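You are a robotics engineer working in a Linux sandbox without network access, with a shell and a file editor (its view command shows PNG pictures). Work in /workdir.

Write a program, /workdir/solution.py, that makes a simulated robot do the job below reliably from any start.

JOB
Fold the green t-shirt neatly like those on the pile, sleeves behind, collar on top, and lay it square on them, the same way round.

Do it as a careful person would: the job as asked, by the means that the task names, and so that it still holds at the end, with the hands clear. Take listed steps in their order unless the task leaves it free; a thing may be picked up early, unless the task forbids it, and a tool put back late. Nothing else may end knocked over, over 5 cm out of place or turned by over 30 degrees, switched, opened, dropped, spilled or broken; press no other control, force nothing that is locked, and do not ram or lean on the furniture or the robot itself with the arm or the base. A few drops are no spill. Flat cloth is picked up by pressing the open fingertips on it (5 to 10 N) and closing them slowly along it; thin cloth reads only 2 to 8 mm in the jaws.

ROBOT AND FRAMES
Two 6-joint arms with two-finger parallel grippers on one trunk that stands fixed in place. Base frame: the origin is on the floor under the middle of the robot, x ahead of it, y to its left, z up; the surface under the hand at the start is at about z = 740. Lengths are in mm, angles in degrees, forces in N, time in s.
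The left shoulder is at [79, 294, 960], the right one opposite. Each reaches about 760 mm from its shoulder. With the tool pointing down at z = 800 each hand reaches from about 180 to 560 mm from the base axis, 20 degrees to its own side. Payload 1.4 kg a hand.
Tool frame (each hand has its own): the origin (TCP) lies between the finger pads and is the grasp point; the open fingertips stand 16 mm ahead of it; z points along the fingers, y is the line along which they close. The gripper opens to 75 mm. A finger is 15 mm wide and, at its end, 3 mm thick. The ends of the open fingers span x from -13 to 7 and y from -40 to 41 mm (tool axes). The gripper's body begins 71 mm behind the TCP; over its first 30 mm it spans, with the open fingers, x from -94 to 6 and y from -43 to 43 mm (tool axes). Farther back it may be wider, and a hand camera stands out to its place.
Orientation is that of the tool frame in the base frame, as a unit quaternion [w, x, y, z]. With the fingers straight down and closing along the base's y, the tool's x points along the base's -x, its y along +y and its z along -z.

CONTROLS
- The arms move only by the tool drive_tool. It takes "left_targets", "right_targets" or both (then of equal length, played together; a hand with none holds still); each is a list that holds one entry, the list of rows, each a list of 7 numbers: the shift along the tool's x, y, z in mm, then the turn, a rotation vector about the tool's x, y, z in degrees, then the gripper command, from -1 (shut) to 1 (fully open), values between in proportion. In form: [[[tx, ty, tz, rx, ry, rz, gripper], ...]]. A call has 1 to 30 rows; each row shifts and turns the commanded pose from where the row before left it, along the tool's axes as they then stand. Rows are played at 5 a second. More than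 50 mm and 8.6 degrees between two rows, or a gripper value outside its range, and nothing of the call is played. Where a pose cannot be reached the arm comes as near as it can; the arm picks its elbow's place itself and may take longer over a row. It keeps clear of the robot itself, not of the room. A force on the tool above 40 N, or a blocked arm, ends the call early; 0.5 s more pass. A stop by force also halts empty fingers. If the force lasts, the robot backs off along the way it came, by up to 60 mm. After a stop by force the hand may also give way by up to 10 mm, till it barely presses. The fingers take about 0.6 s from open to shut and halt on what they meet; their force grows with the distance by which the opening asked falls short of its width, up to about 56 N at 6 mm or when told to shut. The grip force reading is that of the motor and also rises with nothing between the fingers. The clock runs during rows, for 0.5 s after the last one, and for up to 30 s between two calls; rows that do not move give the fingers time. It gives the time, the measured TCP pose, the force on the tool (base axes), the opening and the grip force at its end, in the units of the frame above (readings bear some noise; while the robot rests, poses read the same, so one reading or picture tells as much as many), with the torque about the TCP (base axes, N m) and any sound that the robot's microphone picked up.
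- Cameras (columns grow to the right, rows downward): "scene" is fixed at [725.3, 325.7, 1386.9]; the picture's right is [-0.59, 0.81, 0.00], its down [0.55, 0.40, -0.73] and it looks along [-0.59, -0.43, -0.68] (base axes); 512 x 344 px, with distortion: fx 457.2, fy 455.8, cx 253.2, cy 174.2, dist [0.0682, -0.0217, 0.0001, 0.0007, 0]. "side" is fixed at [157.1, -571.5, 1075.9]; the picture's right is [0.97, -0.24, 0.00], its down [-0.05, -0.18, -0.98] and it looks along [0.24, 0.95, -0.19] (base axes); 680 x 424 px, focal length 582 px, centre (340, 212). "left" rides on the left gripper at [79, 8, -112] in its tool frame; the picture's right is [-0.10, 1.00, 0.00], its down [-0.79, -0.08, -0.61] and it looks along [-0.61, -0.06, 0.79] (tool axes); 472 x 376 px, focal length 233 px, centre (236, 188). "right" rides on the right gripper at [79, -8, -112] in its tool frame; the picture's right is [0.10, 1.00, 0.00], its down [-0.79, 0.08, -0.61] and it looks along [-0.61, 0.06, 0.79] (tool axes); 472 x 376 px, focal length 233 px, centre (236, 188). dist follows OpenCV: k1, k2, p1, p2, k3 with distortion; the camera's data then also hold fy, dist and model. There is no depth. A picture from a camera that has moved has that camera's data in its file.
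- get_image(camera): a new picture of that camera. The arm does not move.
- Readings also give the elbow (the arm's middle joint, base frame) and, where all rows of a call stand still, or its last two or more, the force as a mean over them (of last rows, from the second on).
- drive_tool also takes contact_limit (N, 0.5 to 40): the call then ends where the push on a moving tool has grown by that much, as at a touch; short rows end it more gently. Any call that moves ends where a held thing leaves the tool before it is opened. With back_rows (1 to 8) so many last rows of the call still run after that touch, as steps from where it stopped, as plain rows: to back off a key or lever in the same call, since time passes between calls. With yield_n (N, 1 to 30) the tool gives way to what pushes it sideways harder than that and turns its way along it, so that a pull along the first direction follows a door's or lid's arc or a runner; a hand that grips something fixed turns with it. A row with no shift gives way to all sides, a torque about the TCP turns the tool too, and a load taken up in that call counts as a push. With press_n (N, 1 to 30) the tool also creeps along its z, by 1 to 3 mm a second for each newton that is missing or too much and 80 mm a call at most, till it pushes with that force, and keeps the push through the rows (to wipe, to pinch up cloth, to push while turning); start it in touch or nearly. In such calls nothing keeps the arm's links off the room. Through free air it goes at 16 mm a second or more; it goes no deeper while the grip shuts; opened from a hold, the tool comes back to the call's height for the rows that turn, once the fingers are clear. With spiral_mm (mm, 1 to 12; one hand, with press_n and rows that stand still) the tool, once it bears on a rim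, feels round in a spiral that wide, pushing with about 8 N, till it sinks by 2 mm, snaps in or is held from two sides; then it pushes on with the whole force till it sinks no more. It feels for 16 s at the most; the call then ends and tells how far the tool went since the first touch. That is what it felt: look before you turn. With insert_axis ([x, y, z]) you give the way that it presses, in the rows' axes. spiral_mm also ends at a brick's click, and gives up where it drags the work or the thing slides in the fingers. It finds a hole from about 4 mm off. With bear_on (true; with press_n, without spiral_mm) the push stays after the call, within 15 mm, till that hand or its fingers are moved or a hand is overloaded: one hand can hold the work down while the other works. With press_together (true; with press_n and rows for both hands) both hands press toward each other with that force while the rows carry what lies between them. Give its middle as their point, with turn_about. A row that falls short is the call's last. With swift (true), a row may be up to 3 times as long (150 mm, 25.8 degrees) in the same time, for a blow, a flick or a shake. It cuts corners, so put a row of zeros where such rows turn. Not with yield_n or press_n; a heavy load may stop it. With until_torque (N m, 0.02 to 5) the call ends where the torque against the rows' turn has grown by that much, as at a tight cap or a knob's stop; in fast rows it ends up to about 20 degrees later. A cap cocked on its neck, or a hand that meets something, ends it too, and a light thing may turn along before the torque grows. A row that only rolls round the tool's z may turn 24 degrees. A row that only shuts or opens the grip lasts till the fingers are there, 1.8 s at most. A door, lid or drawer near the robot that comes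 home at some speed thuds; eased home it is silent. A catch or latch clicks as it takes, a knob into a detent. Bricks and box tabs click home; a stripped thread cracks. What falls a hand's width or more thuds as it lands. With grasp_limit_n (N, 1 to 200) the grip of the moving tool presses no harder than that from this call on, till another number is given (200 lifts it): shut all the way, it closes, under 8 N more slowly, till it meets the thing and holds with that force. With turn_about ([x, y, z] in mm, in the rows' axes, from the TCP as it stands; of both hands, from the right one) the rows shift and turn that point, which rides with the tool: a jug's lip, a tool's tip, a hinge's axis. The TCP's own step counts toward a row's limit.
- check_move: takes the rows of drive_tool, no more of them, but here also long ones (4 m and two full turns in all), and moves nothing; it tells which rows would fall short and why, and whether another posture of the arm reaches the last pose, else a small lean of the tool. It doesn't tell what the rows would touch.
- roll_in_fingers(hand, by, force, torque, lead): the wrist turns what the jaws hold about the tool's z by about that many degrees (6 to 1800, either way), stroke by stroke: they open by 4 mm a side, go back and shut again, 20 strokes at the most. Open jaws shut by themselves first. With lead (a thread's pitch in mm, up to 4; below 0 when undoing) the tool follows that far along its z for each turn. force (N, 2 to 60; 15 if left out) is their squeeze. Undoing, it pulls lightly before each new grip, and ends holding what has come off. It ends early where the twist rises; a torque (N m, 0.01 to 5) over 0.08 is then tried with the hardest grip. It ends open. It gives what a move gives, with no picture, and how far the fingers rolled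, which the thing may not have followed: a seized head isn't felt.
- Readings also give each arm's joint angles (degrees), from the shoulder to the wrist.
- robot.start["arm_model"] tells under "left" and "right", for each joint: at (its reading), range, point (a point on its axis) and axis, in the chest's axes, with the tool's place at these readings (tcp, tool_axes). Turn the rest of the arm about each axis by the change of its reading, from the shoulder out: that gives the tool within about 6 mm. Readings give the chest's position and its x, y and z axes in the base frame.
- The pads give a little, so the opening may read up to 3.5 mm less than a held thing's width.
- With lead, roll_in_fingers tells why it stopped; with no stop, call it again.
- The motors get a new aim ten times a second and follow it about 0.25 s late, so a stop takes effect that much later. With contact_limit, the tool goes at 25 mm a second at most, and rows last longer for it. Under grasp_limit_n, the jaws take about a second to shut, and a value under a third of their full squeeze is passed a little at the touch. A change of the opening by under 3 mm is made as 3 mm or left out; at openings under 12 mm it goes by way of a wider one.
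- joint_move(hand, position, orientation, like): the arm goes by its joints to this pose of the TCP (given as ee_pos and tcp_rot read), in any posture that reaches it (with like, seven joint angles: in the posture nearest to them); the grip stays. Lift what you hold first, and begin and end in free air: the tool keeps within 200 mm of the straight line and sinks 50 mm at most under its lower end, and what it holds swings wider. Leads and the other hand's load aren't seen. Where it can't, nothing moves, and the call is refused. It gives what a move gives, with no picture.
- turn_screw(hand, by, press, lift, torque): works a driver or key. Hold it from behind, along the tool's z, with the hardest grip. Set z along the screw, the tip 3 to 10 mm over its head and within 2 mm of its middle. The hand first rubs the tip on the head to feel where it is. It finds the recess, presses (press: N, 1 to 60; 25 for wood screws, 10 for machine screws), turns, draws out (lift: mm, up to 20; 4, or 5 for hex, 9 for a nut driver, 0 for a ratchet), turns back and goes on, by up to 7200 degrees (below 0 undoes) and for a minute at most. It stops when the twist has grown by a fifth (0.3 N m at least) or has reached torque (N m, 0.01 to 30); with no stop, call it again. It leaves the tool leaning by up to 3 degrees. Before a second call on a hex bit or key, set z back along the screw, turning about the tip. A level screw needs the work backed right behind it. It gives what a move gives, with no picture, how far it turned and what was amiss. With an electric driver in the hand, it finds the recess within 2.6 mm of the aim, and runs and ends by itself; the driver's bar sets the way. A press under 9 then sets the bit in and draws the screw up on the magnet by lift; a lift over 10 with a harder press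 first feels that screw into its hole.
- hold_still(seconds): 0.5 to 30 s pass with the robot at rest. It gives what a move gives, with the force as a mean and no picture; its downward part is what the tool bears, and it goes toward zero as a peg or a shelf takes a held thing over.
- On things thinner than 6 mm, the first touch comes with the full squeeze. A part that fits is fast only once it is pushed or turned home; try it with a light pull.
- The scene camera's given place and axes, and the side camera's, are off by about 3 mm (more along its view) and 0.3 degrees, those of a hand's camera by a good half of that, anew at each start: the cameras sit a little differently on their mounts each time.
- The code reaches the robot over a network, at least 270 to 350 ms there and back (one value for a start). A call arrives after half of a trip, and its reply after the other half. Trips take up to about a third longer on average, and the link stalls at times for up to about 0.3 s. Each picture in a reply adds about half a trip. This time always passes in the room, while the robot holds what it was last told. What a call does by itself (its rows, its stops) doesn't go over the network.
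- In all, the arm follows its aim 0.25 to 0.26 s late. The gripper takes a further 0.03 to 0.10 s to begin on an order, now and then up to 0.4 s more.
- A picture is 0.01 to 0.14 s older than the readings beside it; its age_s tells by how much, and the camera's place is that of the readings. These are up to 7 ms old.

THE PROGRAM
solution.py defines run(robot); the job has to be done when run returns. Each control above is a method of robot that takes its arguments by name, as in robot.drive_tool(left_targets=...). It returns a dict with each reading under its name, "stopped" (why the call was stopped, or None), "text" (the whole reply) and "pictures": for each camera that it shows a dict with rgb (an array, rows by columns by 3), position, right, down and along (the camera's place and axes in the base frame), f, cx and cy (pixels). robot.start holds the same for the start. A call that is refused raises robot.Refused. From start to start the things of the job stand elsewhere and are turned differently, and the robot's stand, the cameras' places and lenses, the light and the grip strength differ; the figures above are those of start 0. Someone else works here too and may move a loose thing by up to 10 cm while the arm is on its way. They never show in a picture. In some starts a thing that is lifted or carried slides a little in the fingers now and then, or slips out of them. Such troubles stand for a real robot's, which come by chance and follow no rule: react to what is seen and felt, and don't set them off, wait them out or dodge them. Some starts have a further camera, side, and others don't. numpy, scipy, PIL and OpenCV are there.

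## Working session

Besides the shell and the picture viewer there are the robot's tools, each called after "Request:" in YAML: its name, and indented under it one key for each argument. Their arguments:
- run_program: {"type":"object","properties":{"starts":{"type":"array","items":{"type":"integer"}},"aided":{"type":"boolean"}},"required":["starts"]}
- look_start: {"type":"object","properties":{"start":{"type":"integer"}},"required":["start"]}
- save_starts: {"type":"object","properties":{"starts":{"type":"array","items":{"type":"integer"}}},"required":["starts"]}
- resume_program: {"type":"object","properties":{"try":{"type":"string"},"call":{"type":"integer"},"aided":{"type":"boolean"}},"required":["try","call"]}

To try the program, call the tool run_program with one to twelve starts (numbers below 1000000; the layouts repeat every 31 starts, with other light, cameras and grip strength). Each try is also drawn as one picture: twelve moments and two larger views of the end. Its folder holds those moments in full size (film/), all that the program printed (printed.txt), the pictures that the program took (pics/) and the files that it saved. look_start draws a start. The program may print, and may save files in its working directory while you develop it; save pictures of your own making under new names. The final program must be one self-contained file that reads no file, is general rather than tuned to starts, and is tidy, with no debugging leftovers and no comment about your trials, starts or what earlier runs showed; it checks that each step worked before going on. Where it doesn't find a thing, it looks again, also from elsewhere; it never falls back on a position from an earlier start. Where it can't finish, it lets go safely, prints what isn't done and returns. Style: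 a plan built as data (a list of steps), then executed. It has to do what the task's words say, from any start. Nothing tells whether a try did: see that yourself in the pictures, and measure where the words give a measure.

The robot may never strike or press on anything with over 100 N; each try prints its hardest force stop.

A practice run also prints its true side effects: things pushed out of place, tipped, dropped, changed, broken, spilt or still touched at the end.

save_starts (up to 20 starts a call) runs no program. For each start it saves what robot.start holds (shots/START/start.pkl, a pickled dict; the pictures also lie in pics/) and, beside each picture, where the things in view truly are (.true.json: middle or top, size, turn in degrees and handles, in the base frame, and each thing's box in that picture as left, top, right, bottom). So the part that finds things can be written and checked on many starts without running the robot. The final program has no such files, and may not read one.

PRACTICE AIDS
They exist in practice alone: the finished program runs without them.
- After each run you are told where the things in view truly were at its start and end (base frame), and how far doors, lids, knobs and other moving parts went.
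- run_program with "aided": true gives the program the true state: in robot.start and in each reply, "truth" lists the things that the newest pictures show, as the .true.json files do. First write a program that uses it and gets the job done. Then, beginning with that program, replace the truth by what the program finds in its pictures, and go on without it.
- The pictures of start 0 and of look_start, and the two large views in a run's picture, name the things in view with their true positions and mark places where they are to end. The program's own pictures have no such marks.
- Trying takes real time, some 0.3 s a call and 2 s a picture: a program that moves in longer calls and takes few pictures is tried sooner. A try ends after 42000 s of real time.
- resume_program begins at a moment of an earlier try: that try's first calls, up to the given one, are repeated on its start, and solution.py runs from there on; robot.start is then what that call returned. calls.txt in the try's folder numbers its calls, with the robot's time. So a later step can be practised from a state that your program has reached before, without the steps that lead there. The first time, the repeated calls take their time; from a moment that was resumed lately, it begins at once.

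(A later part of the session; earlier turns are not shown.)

```bash
cd /workdir && cat src/c_eyes.py && ls src && cat src/d_arms.py
```

```text
# ---------------------------------------------------------------- pictures

# Outline of the open left gripper in its own camera, as slopes of the rays; the right one is its mirror image.
OWN_FINGERS = (np.array([(172, 160), (178, 178), (177, 300), (238, 298), (240, 270), (308, 265), (297, 150),
                         (322, 175), (395, 225), (432, 275), (385, 340), (385, 400), (115, 400), (115, 335),
                         (66, 275), (110, 230), (152, 192)]) - [236., 188.]) / 233.4


class View:
    """One picture, with its camera's data and its colours measured against the table's wood."""

    def __init__(self, name, pic, wood):
        self.name, self.rgb = name, np.asarray(pic["rgb"])[..., :3]
        self.f = np.array([pic["f"], pic.get("fy", pic["f"])], float)
        self.centre = np.array([pic["cx"], pic["cy"]], float) - .5
        self.dist = np.asarray(pic.get("dist", np.zeros(5)), float)
        u, _, vt = np.linalg.svd(np.array([pic["right"], pic["down"], pic["along"]], float).T)
        self.told = self.pose = (np.array(pic["position"], float), u @ vt)
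        a, b, light = self.chroma()
        woody = (a > .1) & (b < -.2) & (light > 50)
        if name not in wood and woody.sum() > 3000:
            wood[name] = (float(np.median(a[woody])), float(np.median(b[woody])))
        self.wood = wood.get(name, (.25, -.35))

    def chroma(self):
        im = cv2.GaussianBlur(self.rgb.astype(np.float32), (0, 0), .7) + 4
        return np.log(im[..., 0] / im[..., 1]), np.log(im[..., 2] / im[..., 1]), im[..., 1]

    def unblocked(self):
        m = np.zeros(self.rgb.shape[:2], np.uint8)
        if self.name in HANDS:
            cv2.fillPoly(m, [np.int32(OWN_FINGERS * [SIGN[self.name], 1] * self.f + self.centre)], 1)
            m = cv2.dilate(m, np.ones((15, 15), np.uint8))
        return m == 0

    def classes(self):
        """Masks of wood, green cloth and yellow print."""
        a, b, light = self.chroma()
        a, b, free = a - self.wood[0], b - self.wood[1], self.unblocked()
        yellow = (b < -.22) & (a > -.22) & (light > 40) & free
        wood = (a > -.17) & (b - .7 * a < .2) & (light > 20) & ~yellow & free
        green = (a <= -.17) & (b + 1.1 * a < -.1) & (b < .24) & (light > 14) & ~yellow & free
        return wood, green, yellow

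    def rays(self, uv):
        """Unit rays in the camera's frame."""
        if len(uv) == 0:
            return np.zeros((0, 3))
        K = np.array([[self.f[0], 0, self.centre[0]], [0, self.f[1], self.centre[1]], [0, 0, 1]])
        xy = cv2.undistortPoints(np.asarray(uv, float).reshape(-1, 1, 2), K, self.dist)[:, 0]
        d = np.c_[xy, np.ones(len(xy))]
        return d / np.linalg.norm(d, axis=1, keepdims=True)

    def project(self, points):
        d = (points - self.pose[0].astype(points.dtype)) @ self.pose[1].astype(points.dtype)
        z = np.maximum(d[..., 2], 1)
        x, y = d[..., 0] / z, d[..., 1] / z
        r = np.minimum(x * x + y * y, 1.5)
        k1, k2, p1, p2, k3 = map(float, self.dist)
        x, y = x * k + 2 * p1 * x * y + p2 * (r + 2 * x * x), y * k + p1 * (r + 2 * y * y) + 2 * p2 * x * y
        uv = np.stack([x * float(self.f[0]) + float(self.centre[0]), y * float(self.f[1]) + float(self.centre[1])], -1)
        uv[(d[..., 2] < 20) | (r >= 1.5) & bool(self.dist.any())] = -99
        return uv

    def table_edges(self):
        """Rays to points on the rim of the wood, and to points one pixel outside them."""
        wood, green, yellow = self.classes()
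        wood = cv2.morphologyEx(np.uint8(wood), cv2.MORPH_OPEN, np.ones((5, 5), np.uint8))
        n, label, stats, _ = cv2.connectedComponentsWithStats(wood)
        wood = np.isin(label, [i for i in range(1, n) if stats[i, 4] > 1500])
        green = cv2.morphologyEx(np.uint8(green), cv2.MORPH_OPEN, np.ones((4, 4), np.uint8))
        bad = cv2.dilate(green | np.uint8(~self.unblocked()), np.ones((9, 9), np.uint8)) > 0
        bad[:5] = bad[-5:] = bad[:, :5] = bad[:, -5:] = True
        P, N = [np.zeros((0, 2))], [np.zeros((0, 2))]
        for c in cv2.findContours(np.uint8(wood), cv2.RETR_EXTERNAL, cv2.CHAIN_APPROX_NONE)[0]:
            c = c[:, 0]
            ahead, behind = np.roll(c, -6, 0), np.roll(c, 6, 0)
            span = np.linalg.norm(ahead - behind, axis=1)
            k = (np.linalg.norm(ahead + behind - 2 * c, axis=1) < 2.5) & (span > 8) & ~bad[c[:, 1], c[:, 0]]
            k &= np.arange(len(c)) % 6 == 0
            P.append(c[k])
            N.append((ahead - behind)[k][:, ::-1] * [-1, 1] / span[k, None])
        P, N, steps = np.vstack(P), np.vstack(N), np.arange(-4, 4.01, .25)
        im = cv2.GaussianBlur(self.rgb.astype(np.float32), (0, 0), .7)
        warm = im[..., 0] - im[..., 2] * np.exp(self.wood[0] - self.wood[1] - .46)
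        across = P[:, None] + N[:, None] * steps[:, None]
        profile = sum(ndi.map_coordinates(warm, (across + N[:, None, ::-1] * [j, -j]).T[::-1], order=1).T
                      for j in (-2, 0, 2))
        fall = np.clip(-np.gradient(profile, axis=1), 0, None)
        fall = np.clip(fall - .5 * fall.max(1, keepdims=True, initial=0), 0, None) + 1e-9
        P = P + N * ((fall * steps).sum(1) / fall.sum(1))[:, None]
        return self.rays(P), self.rays(P + N)


class Rig:
    """The hidden errors of arms and cameras, found by fitting the table's four edges in many pictures."""

    # near, far, right and left edge and turn of the table; per arm six joints and the camera's mount; scene camera
    PRIOR = np.r_[np.zeros(5), np.tile([0, -.1, 0, 0, 0, 0, 0, 0, 0, 0, 0, 0], 2), np.zeros(6)]
    SPREAD = np.r_[99, 99, 99, 99, .3, np.tile([.25, .5, .6, 2, 2, 4, 1, 1, 1, .12, .12, .12], 2), 2, 2, 2, .2, .2, .2]

    def __init__(self, start):
        self.x, self.wood, self.mount = self.PRIOR.copy(), {}, {}
        for h in HANDS:
            c, A = View(h, start["pictures"][h], self.wood).told
            R = quat(start[h + "_tcp_rot"])
            self.mount[h] = (R.T @ (c - start[h + "_ee_pos"]), R.T @ A)

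    @property
    def table(self):
        return self.x[:4]

    def offsets(self, hand):
        return self.x[5:11] if hand == "left" else self.x[17:23]

    def true_joints(self, hand, q):
        return q + self.offsets(hand) + sag(hand, q)

    def read_joints(self, hand, q):
        q = q - self.offsets(hand)
        return q - sag(hand, q)

    def view(self, name, pic):
        v = View(name, pic, self.wood)
        if name in HANDS:
            R = v.told[1] @ self.mount[name][1].T
            q = ik(name, v.told[0] - R @ self.mount[name][0], R)[0]
            v.joints = q + sag(name, q)
        v.own = {"left": np.r_[5:17], "right": np.r_[17:29]}.get(name, np.r_[29:35])
        v.pose = self.camera(v, self.x[v.own])
        return v

    def camera(self, v, z):
        if v.name not in HANDS:
            return v.told[0] + z[:3], turn(z[3:], np.linalg.norm(z[3:])) @ v.told[1]
        p, R = fk(v.name, v.joints + z[:6])
        place, axes = self.mount[v.name]
        return p + R @ (place + z[6:9]), R @ turn(z[9:], np.linalg.norm(z[9:])) @ axes

    @staticmethod
    def outside(pose, rays, table):
        """By what angle each ray passes outside each of the table's four edges."""
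        Z = turn(UP, table[4])
        at = np.array([[table[0] - 500, 0, 0], [table[1] - 500, 0, 0], [0, table[2], 0], [0, table[3], 0]]) @ Z.T
        along = np.array([Z[:, 1], -Z[:, 1], -Z[:, 0], Z[:, 0]])
        n = np.cross(along, at + [500, 0, TABLE_Z] - pose[0])
        return rays @ pose[1].T @ (n / np.linalg.norm(n, axis=1, keepdims=True)).T

    @staticmethod
    def on_table(pose, rays):
        d = rays @ pose[1].T
        return pose[0][:2] + d[:, :2] * ((TABLE_Z - pose[0][2]) / np.minimum(d[:, 2], -1e-3))[:, None]

    def fit(self, views):
        """Returns the share of rim points that the fit explains."""
        seen = [(v, *v.table_edges()) for v in views]
        seen = [s for s in seen if len(s[1]) > 5]
        if len(seen) < 6:
            return 0.
        at = np.vstack([self.on_table(v.told, d) for v, d, _ in seen])
        out = np.vstack([self.on_table(v.told, e) for v, _, e in seen]) - at
        out /= np.linalg.norm(out, axis=1, keepdims=True) + 1e-9
        x = self.PRIOR.copy()
        for k, (axis, sign) in enumerate(((0, -1), (0, 1), (1, -1), (1, 1))):
            beyond = ((at - [500, 0])[:, axis] * sign > 200) & (np.abs(at).max(1) < 1200)
            side = at[(out[:, axis] * sign > .8) & beyond, axis]
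            if len(side) < 10:
                return 0.
            x[k] = side[np.argmax((np.abs(side[:, None] - side) < 30).sum(1))]
        prior = x.copy()
        for scale in (30, 20, 15, 10, 7, 5, 3, 2, 1.5, 1, 1, .7, .7, .7):
            H, g, misses = np.diag(self.SPREAD ** -2.), (x - prior) / self.SPREAD ** 2, []
            for v, d, e in seen:
                used = np.r_[0:5, v.own]
                z = x[used]
                pose = self.camera(v, z[5:])
                r = v.f[0] * self.outside(pose, d, z)
                facing = v.f[0] * self.outside(pose, e, z) - r
                miss = np.abs(r) + 1e3 * (facing < .5 * np.abs(facing).max())
                spot = self.on_table(pose, d)
                passing = spot + (pose[0][:2] - spot) * (STAND[1] - TABLE_Z) / (pose[0][2] - TABLE_Z)
                hidden = (passing[:, 0] < STAND[0] + 8) & (np.abs(passing[:, 1]) < STAND[2] + 20)
                rows, edge = np.arange(len(d)), miss.argmin(1)
                miss, r = miss[rows, edge], r[rows, edge]
                w = (1 + (miss / scale) ** 2) ** -2 / max(scale, 1) ** 2 * np.where(hidden, .01, 1)
                J = np.array([v.f[0] * self.outside(self.camera(v, z[5:] + dz[5:]), d, z + dz)[rows, edge] - r
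                              for dz in np.eye(len(z)) * 1e-3]).T * 1e3
                H[np.ix_(used, used)] += J.T @ (J * w[:, None])
                g[used] += J.T @ (w * r)
                misses.append(miss[~hidden])
            x -= np.linalg.solve(H, g)
        self.x = x
        for v in views:
            v.pose = self.camera(v, x[v.own])
        return float(np.mean(np.concatenate(misses) < 1.))


class TopView:
    """Several pictures laid together on a level plane; rows run toward the robot, columns to its right."""

    CELL, X0, Y0, SHAPE = 2., 960., 760., (430, 830)

    def __init__(self, views, table, z=TABLE_Z + 3):
        rows, cols = np.indices(self.SHAPE, dtype=np.float32)
        grid = np.stack([self.X0 - self.CELL * rows, self.Y0 - self.CELL * cols, np.full_like(rows, z)], -1)
        X, Y = grid[..., 0], grid[..., 1]
        self.table = (X > table[0] - 10) & (X < table[1]) & (Y > table[2] - 30) & (Y < table[3] + 10)
        votes = np.zeros(self.SHAPE + (3,), np.float32)
        for v in views:
            inner = cv2.distanceTransform(np.pad(np.uint8(v.unblocked()), 1), cv2.DIST_L2, 3)[1:-1, 1:-1]
            layers = np.dstack([*v.classes(), np.minimum(inner / 10, 1)]).astype(np.float32)
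            layers = cv2.remap(layers, v.project(grid), None, cv2.INTER_LINEAR)
            ray = grid - np.float32(v.pose[0])
            far = np.linalg.norm(ray, axis=-1)
            weight = layers[..., 3] * (np.abs(ray[..., 2]) / far) ** 6 * (2.2 * v.f[0] / far) ** 2
            votes += np.float32(weight[..., None] * layers[..., :3])
        wood, cloth = votes[..., 0], votes[..., 1] + votes[..., 2]
        self.seen = wood + cloth > .02
        mask = np.uint8((cloth > 1.3 * wood) & (cloth > .01) & self.table)
        mask = cv2.morphologyEx(mask, cv2.MORPH_CLOSE, disc(3))
        self.cloth = cv2.morphologyEx(np.uint8(ndi.binary_fill_holes(mask)), cv2.MORPH_OPEN, disc(2)) > 0
        self.print = (votes[..., 2] > .4 * (wood + cloth)) & ndi.binary_erosion(self.cloth, iterations=3)

    @classmethod
    def cell(cls, xy):
        """Column and row of points."""
        xy = np.asarray(xy, float)
        return np.stack([cls.Y0 - xy[..., 1], cls.X0 - xy[..., 0]], -1) / cls.CELL

    @classmethod
    def place(cls, cells):
        cells = np.asarray(cells, float)
        return np.stack([cls.X0 - cls.CELL * cells[..., 1], cls.Y0 - cls.CELL * cells[..., 0]], -1)


def disc(radius):
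    return cv2.getStructuringElement(cv2.MORPH_ELLIPSE, (2 * radius + 1, 2 * radius + 1))
a_kin.py
c_eyes.py
d_arms.py
e_cloth.py


# ---------------------------------------------------------------- moving

# Outer points of the gripper's body and camera (tool axes), and the leans that a carrying hand may take.
BODY = np.array([(100, 0, -112), (85, 0, -90), (-94, 50, -71), (-94, -50, -71), (6, 50, -71), (6, -50, -71),
                 (-44, 70, -110), (-44, -70, -110), (-90, 0, -200), (0, 0, -240)], float)
LEANS = np.array([(a, b, 0) for a in np.arange(-96, 97, 8.) for b in np.arange(-96, 97, 8.) if np.hypot(a, b) < 97])
LEANING = Rot.from_rotvec(LEANS, degrees=True).as_matrix()


def slack(hand, p, R):
    """How comfortably the arm takes this pose, clear of table and stand; below zero it cannot."""
    q, spare = ik(hand, p, R)
    wrist = np.asarray(p, float) - R @ WRIST_TO_TCP - shoulder(hand)
    body = np.asarray(p, float)[..., None, :] + BODY @ np.swapaxes(R, -1, -2)
    over_stand = np.maximum(body[..., 0] - STAND[0], body[..., 2] - STAND[1] - 55)
    room = np.minimum(body[..., 2] - TABLE_Z, over_stand).min(-1) - 10
    return np.min([spare / 2, (q - LOW).min(-1), (HIGH - q).min(-1), 110 - np.abs(q[..., 0]), room / 2,
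                   np.hypot(wrist[..., 0], wrist[..., 1]) / 4 - 20], axis=0)


def steer(hand, R, points, yaws, others=None):
    """Tool axes along a path: as upright and as steady as reach allows, the wrist kept away from the other hand."""
    last, cost, trail = R[None], np.zeros(1), []
    for k, (p, yaw) in enumerate(zip(points, yaws)):
        apart = np.zeros(3) if others is None else others[k] - p
        liked = np.cross(unit(apart), UP) * np.clip((330 - np.linalg.norm(apart)) / 5, 0, 30)
        for give in (0, 20, -20, 45, -45, 90, -90):
            tools = LEANING @ tool(yaw + give)
            ease = slack(hand, p, tools)
            if ease.max() > 1:
                break
        else:
            tools = LEANING @ tool(yaw)
            ease = slack(hand, p, tools)
        swing = np.degrees(np.arccos(np.clip((tools.reshape(-1, 9) @ last.reshape(-1, 9).T - 1) / 2, -1, 1)))
        total = cost + swing ** 2 / 8
        trail.append((tools, total.argmin(1)))
        cost = total.min(1) + np.linalg.norm(LEANS - liked, axis=1) / 3 + 4 * np.clip(6 - ease, 0, None) ** 2
        last = tools
    k, axes = int(cost.argmin()), []
    for tools, before in trail[::-1]:
        axes.append(tools[k])
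        k = before[k]
    return axes[::-1]


def yaw_of(R):
    """The tool's turn about the vertical, its lean taken out."""
    upright = turn(np.cross(R[:, 2], -UP), np.degrees(np.arccos(np.clip(-R[2, 2], -1, 1)))) @ R
    return heading(-upright[:, 0])


def blend(a, b, share):
    """The pose part of the way from a to b."""
    r = rotvec(a[1].T @ b[1])
    return a[0] + share * (b[0] - a[0]), a[1] @ turn(r, share * np.linalg.norm(r))


class Arms:
    """Drives both arms in true base coordinates, through the rig's calibration."""

    def __init__(self, robot, rig):
        self.robot, self.rig, self.reply = robot, rig, robot.start
        self.sent = {h: self.read(h) for h in HANDS}
        self.grip = {h: 1. for h in HANDS}

    def read(self, hand):
        return np.array(self.reply[hand + "_ee_pos"], float), quat(self.reply[hand + "_tcp_rot"])

    def true(self, hand, pose):
        return fk(hand, self.rig.true_joints(hand, ik(hand, *pose)[0]))

    def at(self, hand):
        return self.true(hand, self.read(hand))

    def aim(self, hand):
        return self.true(hand, self.sent[hand])

    def gap(self, hand):
        return float(self.reply[hand + "_finger_gap"])

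    def force(self, hand):
        return np.array(self.reply[hand + "_ft_force"], float)

    def command(self, hand, p, R):
        q = self.rig.read_joints(hand, ik(hand, p, R)[0])
        return fk(hand, np.clip(q, LOW + [1, 1, 16, 1, 1, 1], HIGH - 1))

    def play(self, paths, **options):
        """paths: for each hand a list of (commanded place, axes, grip), one a row. False if it ended early."""
        count = max(len(path) for path in paths.values())
        for first in range(0, count, 30):
            rows = {}
            for h, path in paths.items():
                rows[h + "_targets"] = [[]]
                for p, R, g in (path + [path[-1]] * (count - len(path)))[first:first + 30]:
                    p0, R0 = self.sent[h]
                    rows[h + "_targets"][0].append([float(v) for v in (*R0.T @ (p - p0), *rotvec(R0.T @ R), g)])
                    self.sent[h], self.grip[h] = (p, R), g
            self.reply = self.robot.drive_tool(**rows, **options)
            if self.reply["stopped"] or "out of reach" in self.reply["text"]:
                self.sent.update({h: self.read(h) for h in paths})
                return False
        return True

    @staticmethod
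    def cut(starts, between, step, angle):
        """Cuts a move into as few rows as keep every hand within a row's limits."""
        def size(a, b):
            return max(max(np.linalg.norm(b[h][0] - a[h][0]) / step,
                           np.linalg.norm(rotvec(a[h][1].T @ b[h][1])) / angle) for h in starts)

        shares = np.linspace(0, 1, 9)
        fine = [starts] + [{h: between(h, t) for h in starts} for t in shares[1:]]
        length = np.cumsum([0] + [size(a, b) + 1e-6 for a, b in zip(fine, fine[1:])])
        rows, last = [], starts
        for t in np.interp(np.linspace(0, length[-1], int(1.02 * length[-1]) + 2)[1:], length, shares):
            row = {h: between(h, t) for h in starts}
            parts = int(size(last, row) / 1.03) + 1
            rows += [{h: (*blend(last[h], row[h], (i + 1) / parts), row[h][2]) for h in starts} for i in range(parts)]
            last = row
        return {h: [row[h] for row in rows] for h in starts}

    def route(self, ways, step=45., angle=8.2):
        """ways: for each hand equally many waypoints (true place, axes, grip or None)."""
        paths = {h: [] for h in ways}
        last = {h: (*self.aim(h), self.grip[h]) for h in ways}
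        for k in range(len(next(iter(ways.values())))):
            goal = {h: (np.asarray(w[k][0], float), w[k][1], last[h][2] if w[k][2] is None else w[k][2])
                    for h, w in ways.items()}
            joints = {h: (ik(h, *last[h][:2])[0], ik(h, *goal[h][:2])[0]) for h in ways}

            def between(h, t):
                p, R = blend(last[h], goal[h], t)
                q0, q1 = joints[h]
                if abs(q1[5] - q0[5]) > 100:
                    R = fk(h, q0 + t * (q1 - q0))[1]
                return (*self.command(h, p, R), goal[h][2])

            starts = {h: paths[h][-1] if paths[h] else self.sent[h] for h in ways}
            for h, rows in self.cut(starts, between, step, angle).items():
                paths[h] += rows
            last = goal
        return paths

    def move(self, ways, step=45., **options):
        return self.play(self.route(ways, step, 20. if options.get("swift") else 8.2), **options)

    def carry(self, tracks, step=45., grip=None, **options):
        """tracks: for each hand equally many places (x, y, z), each with a new yaw as a fourth number if it turns."""
        marks = {}
        for h, track in tracks.items():
            p, R = self.aim(h)
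            out = heading(p - shoulder(h))
            marks[h] = [np.r_[p, out + wrap(yaw_of(R) - out)]]
            for w in track:
                marks[h].append(np.r_[w, marks[h][-1][3]][:4])
        legs = np.max([np.linalg.norm(np.diff(m, axis=0) * [1, 1, 1, step / 8], axis=1) for m in marks.values()], 0)
        counts = np.ceil(legs / (2 * step) + 1e-6).astype(int)
        fine = {h: np.vstack([np.linspace(a, b, n + 1)[1:] for a, b, n in zip(m, m[1:], counts)])
                for h, m in marks.items()}
        ways = {}
        for h, f in fine.items():
            others = next((g[:, :3] for k, g in fine.items() if k != h), None)
            ways[h] = [(w[:3], R, grip) for w, R in zip(f, steer(h, self.aim(h)[1], f[:, :3], f[:, 3], others))]
        return self.move(ways, step * 1.05, **options)

    def posture(self, goals):
        """Goes by the joints to the given readings, with open fingers."""
        now = {h: ik(h, *self.sent[h])[0] for h in goals}
        rows = self.cut({h: self.sent[h] for h in goals},
                        lambda h, t: (*fk(h, now[h] + t * (np.array(goals[h]) - now[h])), 1.), 80., 18.)
        return self.play(rows, swift=True)

    def look(self, camera):
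        return self.rig.view(camera, self.robot.get_image(camera=camera)["pictures"][camera])
```

```bash
cd /workdir && cat src/e_cloth.py
```

```text
# ---------------------------------------------------------------- finding the shirts

SHIRT_WIDTH, SHIRT_LENGTH = 480., 679.      # a flat t-shirt, from the hem to the collar's peaks
NECK = 148.                                 # between the collar's peaks


class Frame:
    """A place and a heading on the table; its own coordinates run ahead and to the left."""

    def __init__(self, origin, deg):
        self.origin, self.heading = np.array(origin, float), float(deg)

    def at(self, ahead, left=0.):
        return self.origin + spin(self.heading) @ [ahead, left]

    def local(self, points):
        return (points - self.origin) @ spin(self.heading)

    def box(self, length, width):
        return np.array([self.at(a * length / 2, b * width / 2) for a, b in ((1, 1), (1, -1), (-1, -1), (-1, 1))])


class Blob:
    """A patch of cloth in a top view."""

    def __init__(self, mask):
        self.mask = mask
        self.points = TopView.place(np.argwhere(mask)[:, ::-1])
        self.area = len(self.points) * TopView.CELL ** 2
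        self.middle = self.points.mean(0)
        rim = max(cv2.findContours(np.uint8(mask), cv2.RETR_EXTERNAL, cv2.CHAIN_APPROX_NONE)[0], key=len)
        self.rim = TopView.place(rim[:, 0])
        self.field = (ndi.distance_transform_edt(~mask) - ndi.distance_transform_edt(mask) + mask - .5) * TopView.CELL

    def outside(self, points):
        """How far points lie outside the cloth; below zero they lie on it."""
        cells = TopView.cell(points)
        return ndi.map_coordinates(self.field, [cells[..., 1], cells[..., 0]], order=1, mode="nearest")

    def extreme(self, deg, near=None, within=1e9):
        """The rim's farthest point toward a heading, if asked only among those near a place."""
        rim = self.rim if near is None else self.rim[np.linalg.norm(self.rim - near, axis=1) < within]
        if len(rim) == 0:
            raise Trouble("the cloth is not where it was expected")
        far = rim @ compass(deg)
        return rim[far > far.max() - 1.5].mean(0)

    def long_axis(self):
        return heading(np.linalg.eigh(np.cov(self.points.T))[1][:, 1])


def patches(mask):
    """The patches of a mask that are large enough to be a shirt, the largest first."""
    label, count = ndi.label(mask)
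    sizes = np.bincount(label.ravel(), minlength=count + 1)[1:] * TopView.CELL ** 2
    return [Blob(label == i + 1) for i in np.argsort(-sizes) if sizes[i] > 15000]


def footprint(corners):
    return cv2.fillPoly(np.zeros(TopView.SHAPE, np.uint8), [np.int32(np.round(TopView.cell(corners)))], 1) > 0


class Heap:
    """A dropped shirt: it tapers to a tip, and at its broad end a shoulder and a corner of the hem show."""

    def __init__(self, blob):
        def breadth(deg):
            ahead = blob.points @ compass(deg)
            return np.sum(ahead > ahead.max() - 110)

        pointed = min((blob.long_axis(), blob.long_axis() + 180), key=breadth)
        self.tip = blob.extreme(pointed)
        self.axis = heading(blob.middle - self.tip)
        self.shoulder_out, self.hem_out = self.axis - 52, self.axis + 70
        self.shoulder = blob.extreme(self.shoulder_out, blob.middle + 190 * compass(self.axis - 25), 110)
        self.hem = blob.extreme(self.hem_out, blob.middle + 145 * compass(self.axis + 58), 45)


class Body(Frame):
    """A spread shirt with its collar to the robot's right, measured from the near corner of its hem:
    ahead runs toward the collar, left away from the robot."""

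    def __init__(self, blob):
        seam, hem = np.arange(20., 380, 12), np.arange(20., 200, 12)
        points = np.vstack([np.c_[seam, 0 * seam], np.c_[0 * hem, hem]])
        normals = np.array([(0., -1.)] * len(seam) + [(-1., 0.)] * len(hem))

        def misses(origins, deg):
            p, n = origins[..., None, :] + points @ spin(deg).T, normals @ spin(deg).T
            return np.maximum(np.abs(blob.outside(p + 7 * n) - 7), np.abs(blob.outside(p - 7 * n) + 7))

        grid = np.stack(np.meshgrid(np.arange(-3, 4.), np.arange(-3, 4.)), -1).reshape(-1, 2)
        origins, turns = blob.rim[::4], np.arange(-122, -57, 4.)
        for step in (10, 6, 3, 1.5, .7):
            costs = np.array([(1 - 1 / (1 + (misses(origins, deg) / (6 + step)) ** 2)).mean(-1) for deg in turns])
            i, j = np.unravel_index(costs.argmin(), costs.shape)
            super().__init__(origins[j], turns[i])
            origins, turns = self.origin + .6 * step * grid, self.heading + step * np.arange(-3, 4) / 10
        self.fit = float(np.mean(misses(self.origin, self.heading) < 10))

    def collar_peak(self, blob):
        """The rim's farthest point toward the collar, on the near half of the shirt."""
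        rim = self.local(blob.rim)
        rim = rim[(rim[:, 1] > 70) & (rim[:, 1] < SHIRT_WIDTH / 2 - 10)]
        if len(rim) == 0:
            raise Trouble("the collar is not in sight")
        return self.at(*rim[rim[:, 0] > rim[:, 0].max() - 1.5].mean(0))

    def on_shoulder(self, blob, distance, inset):
        """The point this far down the near shoulder from the collar's peak, a little inside its edge."""
        peak = self.collar_peak(blob)
        rim = blob.rim[self.local(blob.rim)[:, 1] < self.local(peak)[1] - distance / 2]
        rim = rim[np.abs(np.linalg.norm(rim - peak, axis=1) - distance) < 4]
        if len(rim) == 0:
            raise Trouble("the near shoulder is not in sight")
        return rim.mean(0) - inset * compass(self.heading)


class Oblong(Frame):
    """A folded shirt, or a pile of them: its middle, the heading of its collar, and its measures."""

    def __init__(self, blob, collar):
        super().__init__(blob.middle, collar)
        for band in (30, 10, 5):
            rim = self.local(blob.rim)
            back, front = rim[:, 0].min(), rim[:, 0].max()
            flank = rim[(rim[:, 0] > back + 45) & (rim[:, 0] < front - 65)]
            self.sides = [self.line(flank[flank[:, 1] * sign > 0], band) for sign in (1, -1)]
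            slope, offset = np.mean(self.sides, axis=0)
            rear = rim[(np.abs(rim[:, 1] - offset) < 90) & (rim[:, 0] < 0)]
            back = np.median(rear[:, 0]) if len(rear) else back
            self.origin, self.heading = self.at((back + front) / 2, offset), self.heading + np.degrees(np.arctan(slope))
        self.rim = rim = self.local(blob.rim)
        self.peaks = np.array([self.foremost(*sorted((30 * sign, 120 * sign))) for sign in (1, -1)])
        self.length = float(self.peaks[:, 0].mean() + (front - back) / 2)
        self.back, self.width = float(back - front) / 2, float(self.sides[0][1] - self.sides[1][1])
        self.neck = float(self.peaks[:, 1].mean())
        self.dip = float(self.peaks[:, 0].mean() - self.foremost(self.neck - 12, self.neck + 12)[0])
        self.fill = blob.area / (self.length * self.width)

    @staticmethod
    def line(points, band):
        if len(points) < 20:
            raise Trouble("the folded shirt has no straight sides")
        fit = np.polyfit(*points.T, 1)
        for _ in range(4):
            fit = np.polyfit(*points.T, 1, w=1 / np.hypot(1, (np.polyval(fit, points[:, 0]) - points[:, 1]) / band))
        return fit

    def foremost(self, right, left):
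        rim = self.rim[(self.rim[:, 1] > right) & (self.rim[:, 1] < left)]
        if len(rim) == 0:
            raise Trouble("the folded shirt shows no collar")
        return rim[rim[:, 0] > rim[:, 0].max() - 1.5].mean(0)

    def edges(self, ahead):
        """How far to the left its left and its right edge lie, this far from its back end."""
        across = self.rim[np.abs(self.rim[:, 0] - self.back - ahead) < 10, 1]
        if not (np.any(across > 0) and np.any(across < 0)):
            raise Trouble("the folded shirt is shorter than it should be")
        return float(np.median(across[across > 0])), float(np.median(across[across < 0]))


def find_pile(top, near=None):
    """The neatest oblong in a top view, or the one nearest to a place; cloth that touches it is cut away."""
    found = []
    for core in patches(cv2.morphologyEx(np.uint8(top.cloth), cv2.MORPH_OPEN, disc(35)) > 0):
        (col, row), (a, b), deg = cv2.minAreaRect(np.float32(TopView.cell(core.rim)))
        frame = Frame(TopView.place((col, row)), -90 - deg + (90 if b > a else 0))
        if core.area > .85 * a * b * TopView.CELL ** 2:
            box = frame.box(max(a, b) * TopView.CELL + 50, min(a, b) * TopView.CELL + 14)
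            blob = patches(top.cloth & footprint(box))[0]
            found.append(max((Oblong(blob, wrap(frame.heading + flip)) for flip in (0, 180)), key=lambda o: o.dip))
    if near is not None:
        found = [o for o in found if np.linalg.norm(o.origin - near) < 220]
    if not found:
        raise Trouble("the pile is not in sight")
    return max(found, key=lambda o: o.fill if near is None else -np.linalg.norm(o.origin - near))
```

```bash
cd /workdir && cat old/src_v1/dev.py && cat old/src_v1/dev_ops.py && cat old/build.sh && cat old/dry_v1.py
```

```text
# ---- development helpers
import os, re, time, json, pickle, signal, traceback
class Watchdog(BaseException): pass
def _bark(*a): raise Watchdog()
DRY = os.getcwd().startswith('/tmp/dry'); _T0 = time.time(); WALL = [5400]
def guarded(f):
    def run(robot):
        try:
            signal.signal(signal.SIGPROF, _bark); signal.setitimer(signal.ITIMER_PROF, 400, 5)
        except Exception as e: log('no watchdog', e)
        try: f(robot)
        except BaseException:
            log(traceback.format_exc()); print(traceback.format_exc()[-400:])
        finally:
            try: signal.setitimer(signal.ITIMER_PROF, 0)
            except Exception: pass
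        log('wall', int(time.time() - _T0))
    return run
np.set_printoptions(precision=1, suppress=True, linewidth=200)
_log = open('log.txt', 'a')
def log(*a): print(*a, file=_log, flush=True)
def rnd(x): return np.round(np.asarray(x, float)).astype(int).tolist()
_play = Arms.play; _STATES = []
def _traced(self, paths, **kw):
    if time.time() - _T0 > WALL[0]: raise Watchdog()
    t = time.time(); want = {h: p[-1] for h, p in paths.items()}; ok = _play(self, paths, **kw)
    _STATES.append((self.reply['clock'], dict(self.sent), dict(self.grip))); pickle.dump(_STATES, open('states.pkl', 'wb'))
    odd = [l for l in self.reply['text'].split('\n') if not l.startswith(('left_', 'right_', 'chest', 'clock')) and 'joints allow' not in l]
    log('%5.1fs real %3.0f rows %d' % (self.reply['clock'], time.time() - t, max(map(len, paths.values()))), [o[:110] for o in odd] or '',
        *['| %s %s lean %d err %s F %s gap %.1f' % (h[0], rnd(self.at(h)[0]), np.degrees(np.arccos(-self.at(h)[1][2, 2])), rnd(self.read(h)[0] - want[h][0]), rnd(self.force(h)), self.gap(h)) for h in paths])
    return ok
Arms.play = _traced
SURVEY = [[0, 0, 80, 80, 90, 0], [0, 20, 60, 84, 75, -90], [0, 0, 80, 84, 120, -90], [0, 20, 110, 45, 115, -80], [-10, 35, 80, 50, 90, 20], [0, 15, 90, 70, 90, 30],
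          [-20, 10, 70, 84, 90, 60], [0, 0, 80, 84, 90, 90], [0, 0, 80, 84, 70, 90], [20, 10, 70, 84, 74, 110]]
LOOKS = [([0, 5, 75, 84, 95, 90], [0, 5, 75, 84, 88, 90]), ([0, 5, 75, 84, 70, 90], [0, 5, 75, 84, 68, 90]), ([18, 10, 70, 84, 72, 108], [18, 10, 70, 84, 72, 108])]
class Dev:
    def __init__(s, robot, resume=False):
        s.robot = robot; s.n = 0; s.last = None
        m = re.findall(r'start(\d+)', os.getcwd()); s.start = int(m[-1]) if m else -1
        if resume:
            s.rig = Rig.__new__(Rig); s.rig.__dict__.update(pickle.load(open('/workdir/runs/%s/rig.pkl' % resume, 'rb')))
            pickle.dump(s.rig.__dict__, open('rig.pkl', 'wb'))
            s.a = Arms(robot, s.rig); s.a.grip = {h: -1. if s.a.gap(h) < 15 else s.a.gap(h) / 37.5 - 1 for h in HANDS}
            f = '/workdir/runs/%s/states.pkl' % resume
            if os.path.exists(f) and not os.getcwd().startswith('/tmp/dry'):
                _STATES[:] = [x for x in pickle.load(open(f, 'rb')) if x[0] <= robot.start['clock'] + .35]
                s.a.sent, s.a.grip = dict(_STATES[-1][1]), dict(_STATES[-1][2])
            log('resumed', resume, robot.start['clock'], [rnd(s.a.sent[h][0] - s.a.read(h)[0]) for h in HANDS], s.a.grip); return
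        s.rig = Rig(robot.start); s.a = Arms(robot, s.rig); V = []
        for q in SURVEY:
            s.a.posture({h: q for h in HANDS}); V += [s.a.look(h) for h in HANDS]
        V.append(s.a.look('scene'))
        log('fit', s.rig.fit(V), s.rig.x); pickle.dump(s.rig.__dict__, open('rig.pkl', 'wb'))
    def truth(s, cam='scene'):
        for c in (cam, 'right', 'left'):
            for t in s.robot.get_image(camera=c).get('truth', []):
                if t['name'] == 'green t-shirt':
                    log('TRUTH', rnd(t['own_corners']), rnd(t['neck']), t['lies_open'], t['top_z']); s.last = t; return t
    def top(s, tag=''):
        V = []
        for l, r in LOOKS:
            s.a.posture({'left': l, 'right': r}); V += [s.a.look(h) for h in HANDS]
        tv = TopView(V, s.rig.table); t = s.truth('left'); im = tv.rgb[..., ::-1].copy()
        pickle.dump(dict(rgb=tv.rgb, cloth=tv.cloth, truth=t, table=s.rig.table), open('top%02d.pkl' % s.n, 'wb'))
        if t:
            for p, n in zip(t['own_corners'] + [t['neck']], ('H1', 'H2', 'S1', 'S2', 'N')):
                c = np.int32(tv.cell(p[:2])); cv2.circle(im, c, 2, (0, 0, 255), -1); cv2.putText(im, n, c + 4, 0, .4, (255, 0, 0))
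        cv2.imwrite('top%02d%s.png' % (s.n, tag), im); s.n += 1
        return tv, t
    def snap(s, *cams):
        for c in cams or ('scene', 'side'):
            try: s.robot.get_image(camera=c)
            except Exception: pass
    def grasp_tool(s, h, xy, yaw, z=TABLE_Z, stiff=1.):
        """closing direction level, as near to yaw as the reach allows"""
        out = heading(np.r_[xy, 0] - shoulder(h))
        C = [(y, l) for y in out + np.arange(-110, 111, 5.) for l in np.arange(-30, 51, 5.)]
        R = np.array([tool(*c) for c in C]); y, l = np.array(C).T
        ease = np.min([slack(h, np.array([*xy, z + dz]) - TIP * R[:, :, 2], R) for dz in (-3, 45)], 0)
        cost = stiff * np.abs(wrap(y - yaw, getattr(s, 'period', 180))) + .7 * np.abs(l) + .15 * np.abs(y - out) + 8 * np.clip(4 - ease, 0, None) + 1e3 * (ease < 0)
        if cost.min() > 1e3: raise ValueError('out of reach %s %s' % (h, rnd(xy)))
        return C[int(cost.argmin())]
    def pinch(s, T, depth=10, open_=.6, z=TABLE_Z, pics=True, rows=7, high=100):
        P = {}; s.yaw = getattr(s, 'yaw', {})
        idle = [h for h in HANDS if h not in T and s.a.grip[h] > -.9]
        if idle: s.a.posture({h: [-25, 5, 75, 84, 90, 60] for h in idle})
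        for h, (xy, yaw) in T.items():
            y, lean = s.grasp_tool(h, xy, yaw, z); R = tool(y, lean); s.yaw[h] = y
            P[h] = (np.array([*xy, z]) - TIP * R[:, 2], R); log('pinch', h, rnd(xy), 'asked', int(yaw), 'yaw', int(y), 'lean', lean)
        s.a.move({h: [(p + UP * high, steer(h, R, [p + UP * high], [s.yaw[h]])[0], open_)] for h, (p, R) in P.items()}, 75, swift=True)
        s.a.move({h: [(p + UP * 45, R, open_), (p + UP * 10, R, open_), (p - UP * depth, R, open_)] for h, (p, R) in P.items()})
        if pics: s.snap(*T)
        for k in range(3):
            gs = np.r_[np.linspace(min(s.a.grip[h] for h in T), -1, rows + 1)[1:], -1] if k == 0 else [-1, -1]
            if s.a.move({h: [(p - UP * depth, R @ turn(UP, .25 * (-1) ** i), g) for i, g in enumerate(gs)] for h, (p, R) in P.items()}): break
        if pics: s.snap(*T)
    def carry(s, W, step=45., **kw): return s.a.carry(W, step, **kw)
    def release(s, hands, up=70, g=-.2):
        s.a.move({h: [(s.a.aim(h)[0] + UP * k, s.a.aim(h)[1], g) for k in (1.5, 3, 6, up)] for h in hands})
    def corners(s):
        t = s.truth(); return [np.array(p[:2]) for p in t['own_corners']] + [np.array(t['neck'][:2])]
    def stretch(s, mid, along, D0, D1, step=35):
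        """along: unit vector from the right hand to the left"""
        for D in range(D0, D1, step):
            s.carry({h: [np.array(mid) + SIGN[h] * D / 2 * np.array(along)] for h in HANDS})
            got = np.linalg.norm(s.a.at('left')[0] - s.a.at('right')[0])
            if D - got > 24: break
        log('D', D, got); return got
def heap_points(d):
    P0=np.array([334+193j,448+83j,302+122j,417+260j,537+116j]);P=np.array([complex(*p) for p in d.corners()])
    k=[0,1,2,4];P0=P0[k];P=P[k]
    r=np.vdot(P0-P0.mean(),P-P.mean());r/=abs(r)
    def f(x,y): z=(complex(x,y)-P0.mean())*r+P.mean();return np.array([z.real,z.imag])
    return f,np.degrees(np.angle(r))
def both(d,path,yc,D,dz=0,**k): return d.carry({h:[(w[0],yc+SIGN[h]*D/2,w[1]-(dz if h=='right' and w[1]>800 else 0)) for w in path] for h in HANDS},**k)
def side_of(d,top,y=420):
    s=Side(blobs(top)[0],d.rig.table);log('side',s.origin,s.turn,s.fit,rnd(np.nan_to_num(s.miss,nan=-1)))
    if DRY: s.origin,s.turn,s.fit=np.array([310.,y]),0,1
    return s
def op3(d,top):
    a=d.a;s=side_of(d,top)
    if s.fit<.7: return
    b=blobs(top)[0];across=compass(s.turn)
    width=[(b.edge(s.at(100,v),across)-s.at(0,v))@across for v in (40,150,300,450,560)];log('width',rnd(width))
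    if DRY: width=[370]*5
    out=max(-85,d.rig.table[0]+25-s.at(0,540)[0],222-s.at(0,540)[0]);P={'left':(14,16),'right':(out,543+(out+118)*.42-20)}
    F={'left':width[1]-282-5,'right':width[3]-282-5}
    d.pinch({h:(s.at(*P[h]),s.turn) for h in HANDS},open_=.3)
    W={}
    for h in HANDS:
        r=F[h]-P[h][0];W[h]=[(*s.at(F[h]-r*np.cos(t),P[h][1]),768+(r*.8-8)*np.sin(t)+8*t/np.pi) for t in np.radians([30,60,90,120,150,180])]
    d.carry(W,35.);d.snap();d.release(HANDS);top,t=d.top();return top
def bones(hand,p,R):
    q=ik(hand,p,R)[0];a2,a3,a4=np.radians(np.cumsum(q[1:4]));Z=turn(UP,-SIGN[hand]*q[0])
    j2=np.array([20.,0,0]);e=j2+264*np.array([np.sin(a2),0,np.cos(a2)]);e2=e+60*np.array([-np.cos(a3),0,np.sin(a3)])
    j4=e2+245*np.array([np.sin(a3),0,np.cos(a3)]);j5=j4+74*np.array([np.sin(a4),0,np.cos(a4)])
    return np.array([shoulder(hand)+Z@v for v in (j2,e,e2,j4,j5)]+[p+R@[-44,0,-80],p])
def apart(L,Rr):
    f=lambda B:np.vstack([np.linspace(a,b,6) for a,b in zip(B,B[1:])])
    return np.linalg.norm(f(L)[:,None]-f(Rr),axis=-1).min()
_play2=Arms.play
def _checked(self,paths,**kw):
    n=max(map(len,paths.values()));g=lambda h,i:(paths[h][min(i,len(paths[h])-1)] if h in paths else self.sent[h])[:2]
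    c=min(apart(*[bones(h,*g(h,i)) for h in HANDS]) for i in range(n))
    if c<150: log('NEAR',int(c))
    ok=_play2(self,paths,**kw)
    if not ok and 'other arm' in self.reply['text']: raise Watchdog()
    return ok
Arms.play=_checked
def pair(d,path,D,**k):
    """path: (x,y,z,heading of the collar side)"""
    return d.carry({h:[(*(np.array(w[:2])+SIGN[h]*D/2*compass(w[3]+90)),w[2],d.yaw[h]+w[3]-d.head0) for w in path] for h in HANDS},**k)
def pile(d,look=True):
    out={}
    if look: d.a.posture({'right':[0,5,75,84,90,0]})
    for t in d.robot.get_image(camera='right').get('truth',[]):
        if t['name'].startswith('folded'): out[int(t['centre'][2])//20]=np.array([*t['centre'][:2],t['yaw']+90])
    log('PILE',out);return out.get(38,np.array([508,-434,6.]))
def slide(d,c,goal,top=779,depth=28):
    a=d.a;n=int(np.linalg.norm(goal[:2]-c[:2])/40)+1;way=np.linspace(c,goal,n+1)
    for lean in range(0,50,5):
        R=[tool(w[2],lean) for w in way]
        if min(slack('right',np.array([*w[:2],top+dz])-TIP*r[:,2],r) for w,r in zip(way,R) for dz in (-depth,40))>3: break
    P=lambda k,z:(np.array([*way[k,:2],z])-TIP*R[k][:,2],R[k],1.)
    a.move({'right':[P(0,top+70)]},75,swift=True);a.move({'right':[P(0,top+z) for z in (25,10,0,-10,-20,-depth)]})
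    a.move({'right':[P(k,top-depth) for k in range(1,n+1)]},22.);a.move({'right':[P(n,top-10),P(n,top+8),P(n,top+70)]})
#!/bin/bash
# build.sh exp/file.py : development build
cd /workdir; cat src/[a-z]_*.py src/dev.py src/dev_ops.py "$1" > solution.py; python3 -m py_compile solution.py
"""dry.py start... : runs solution.py against a fake robot (limits, reach, exceptions)"""
import sys,os,pickle,json,copy,time,numpy as np
from scipy.spatial.transform import Rotation as Rot
src=open('/workdir/solution.py').read()
for n in map(int,sys.argv[1:]):
    d=f'/tmp/dry/x_start{n}';os.makedirs(d,exist_ok=True);os.chdir(d);open('log.txt','w')
    G={'__name__':'sol'};exec(compile(src,'solution.py','exec'),G)
    st=pickle.load(open(f'/workdir/shots/{n%31}/start.pkl','rb'))
    import glob
    tr=json.load(open(glob.glob(f'/workdir/shots/{n%31}/**/*scene.true.json',recursive=True)[0]))
    if isinstance(tr,dict): tr=[v for v in tr.values() if isinstance(v,list)][0]
    class Fake:
        class Refused(Exception): pass
        start=dict(st,truth=tr);clock=0;rows=0
        pose={h:(np.array(st[h+'_ee_pos'],float),G['quat'](st[h+'_tcp_rot'])) for h in G['HANDS']};gap={'left':75,'right':75}
        def reply(s,text=''):
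            r=dict(s.start,clock=s.clock,stopped=None,text=text)
            for h,(p,R) in s.pose.items():
                q=Rot.from_matrix(R).as_quat();r[h+'_ee_pos']=list(p);r[h+'_tcp_rot']=[q[3],*q[:3]];r[h+'_finger_gap']=s.gap[h]
            return r
        def drive_tool(s,**k):
            m=3 if k.get('swift') else 1;text=''
            for h in G['HANDS']:
                if h+'_targets' not in k: continue
                rows=k[h+'_targets'][0];assert 1<=len(rows)<=30
                for r in rows:
                    assert np.linalg.norm(r[:3])<=50*m and np.linalg.norm(r[3:6])<=8.6*m and -1<=r[6]<=1,r
                    p,R=s.pose[h];s.pose[h]=(p+R@r[:3],R@Rot.from_rotvec(r[3:6],degrees=True).as_matrix());s.gap[h]=max(6,37.5*(1+r[6]))
                    if G['slack'](h,*s.pose[h])<-.5: text='SLACK %s %s'%(h,s.pose[h][0].round())
            s.clock+=.2*len(rows)+.8
            return s.reply(text)
        def hold_still(s,seconds): s.clock+=seconds;return s.reply()
        def get_image(s,camera):
            if camera not in st['pictures']: raise s.Refused()
            return dict(stopped=None,text='',truth=tr,pictures={camera:st['pictures'][camera]})
    G['Rig'].fit=lambda self,V:(self.x.__setitem__(slice(0,4),[195,895,-704,592]),.9)[1]
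    t=time.time();f=Fake();G['run'](f);print(n,'sim',round(f.clock),'cpu',round(time.time()-t,1),os.popen('grep -c SLACK log.txt').read().strip(),'slack')
```

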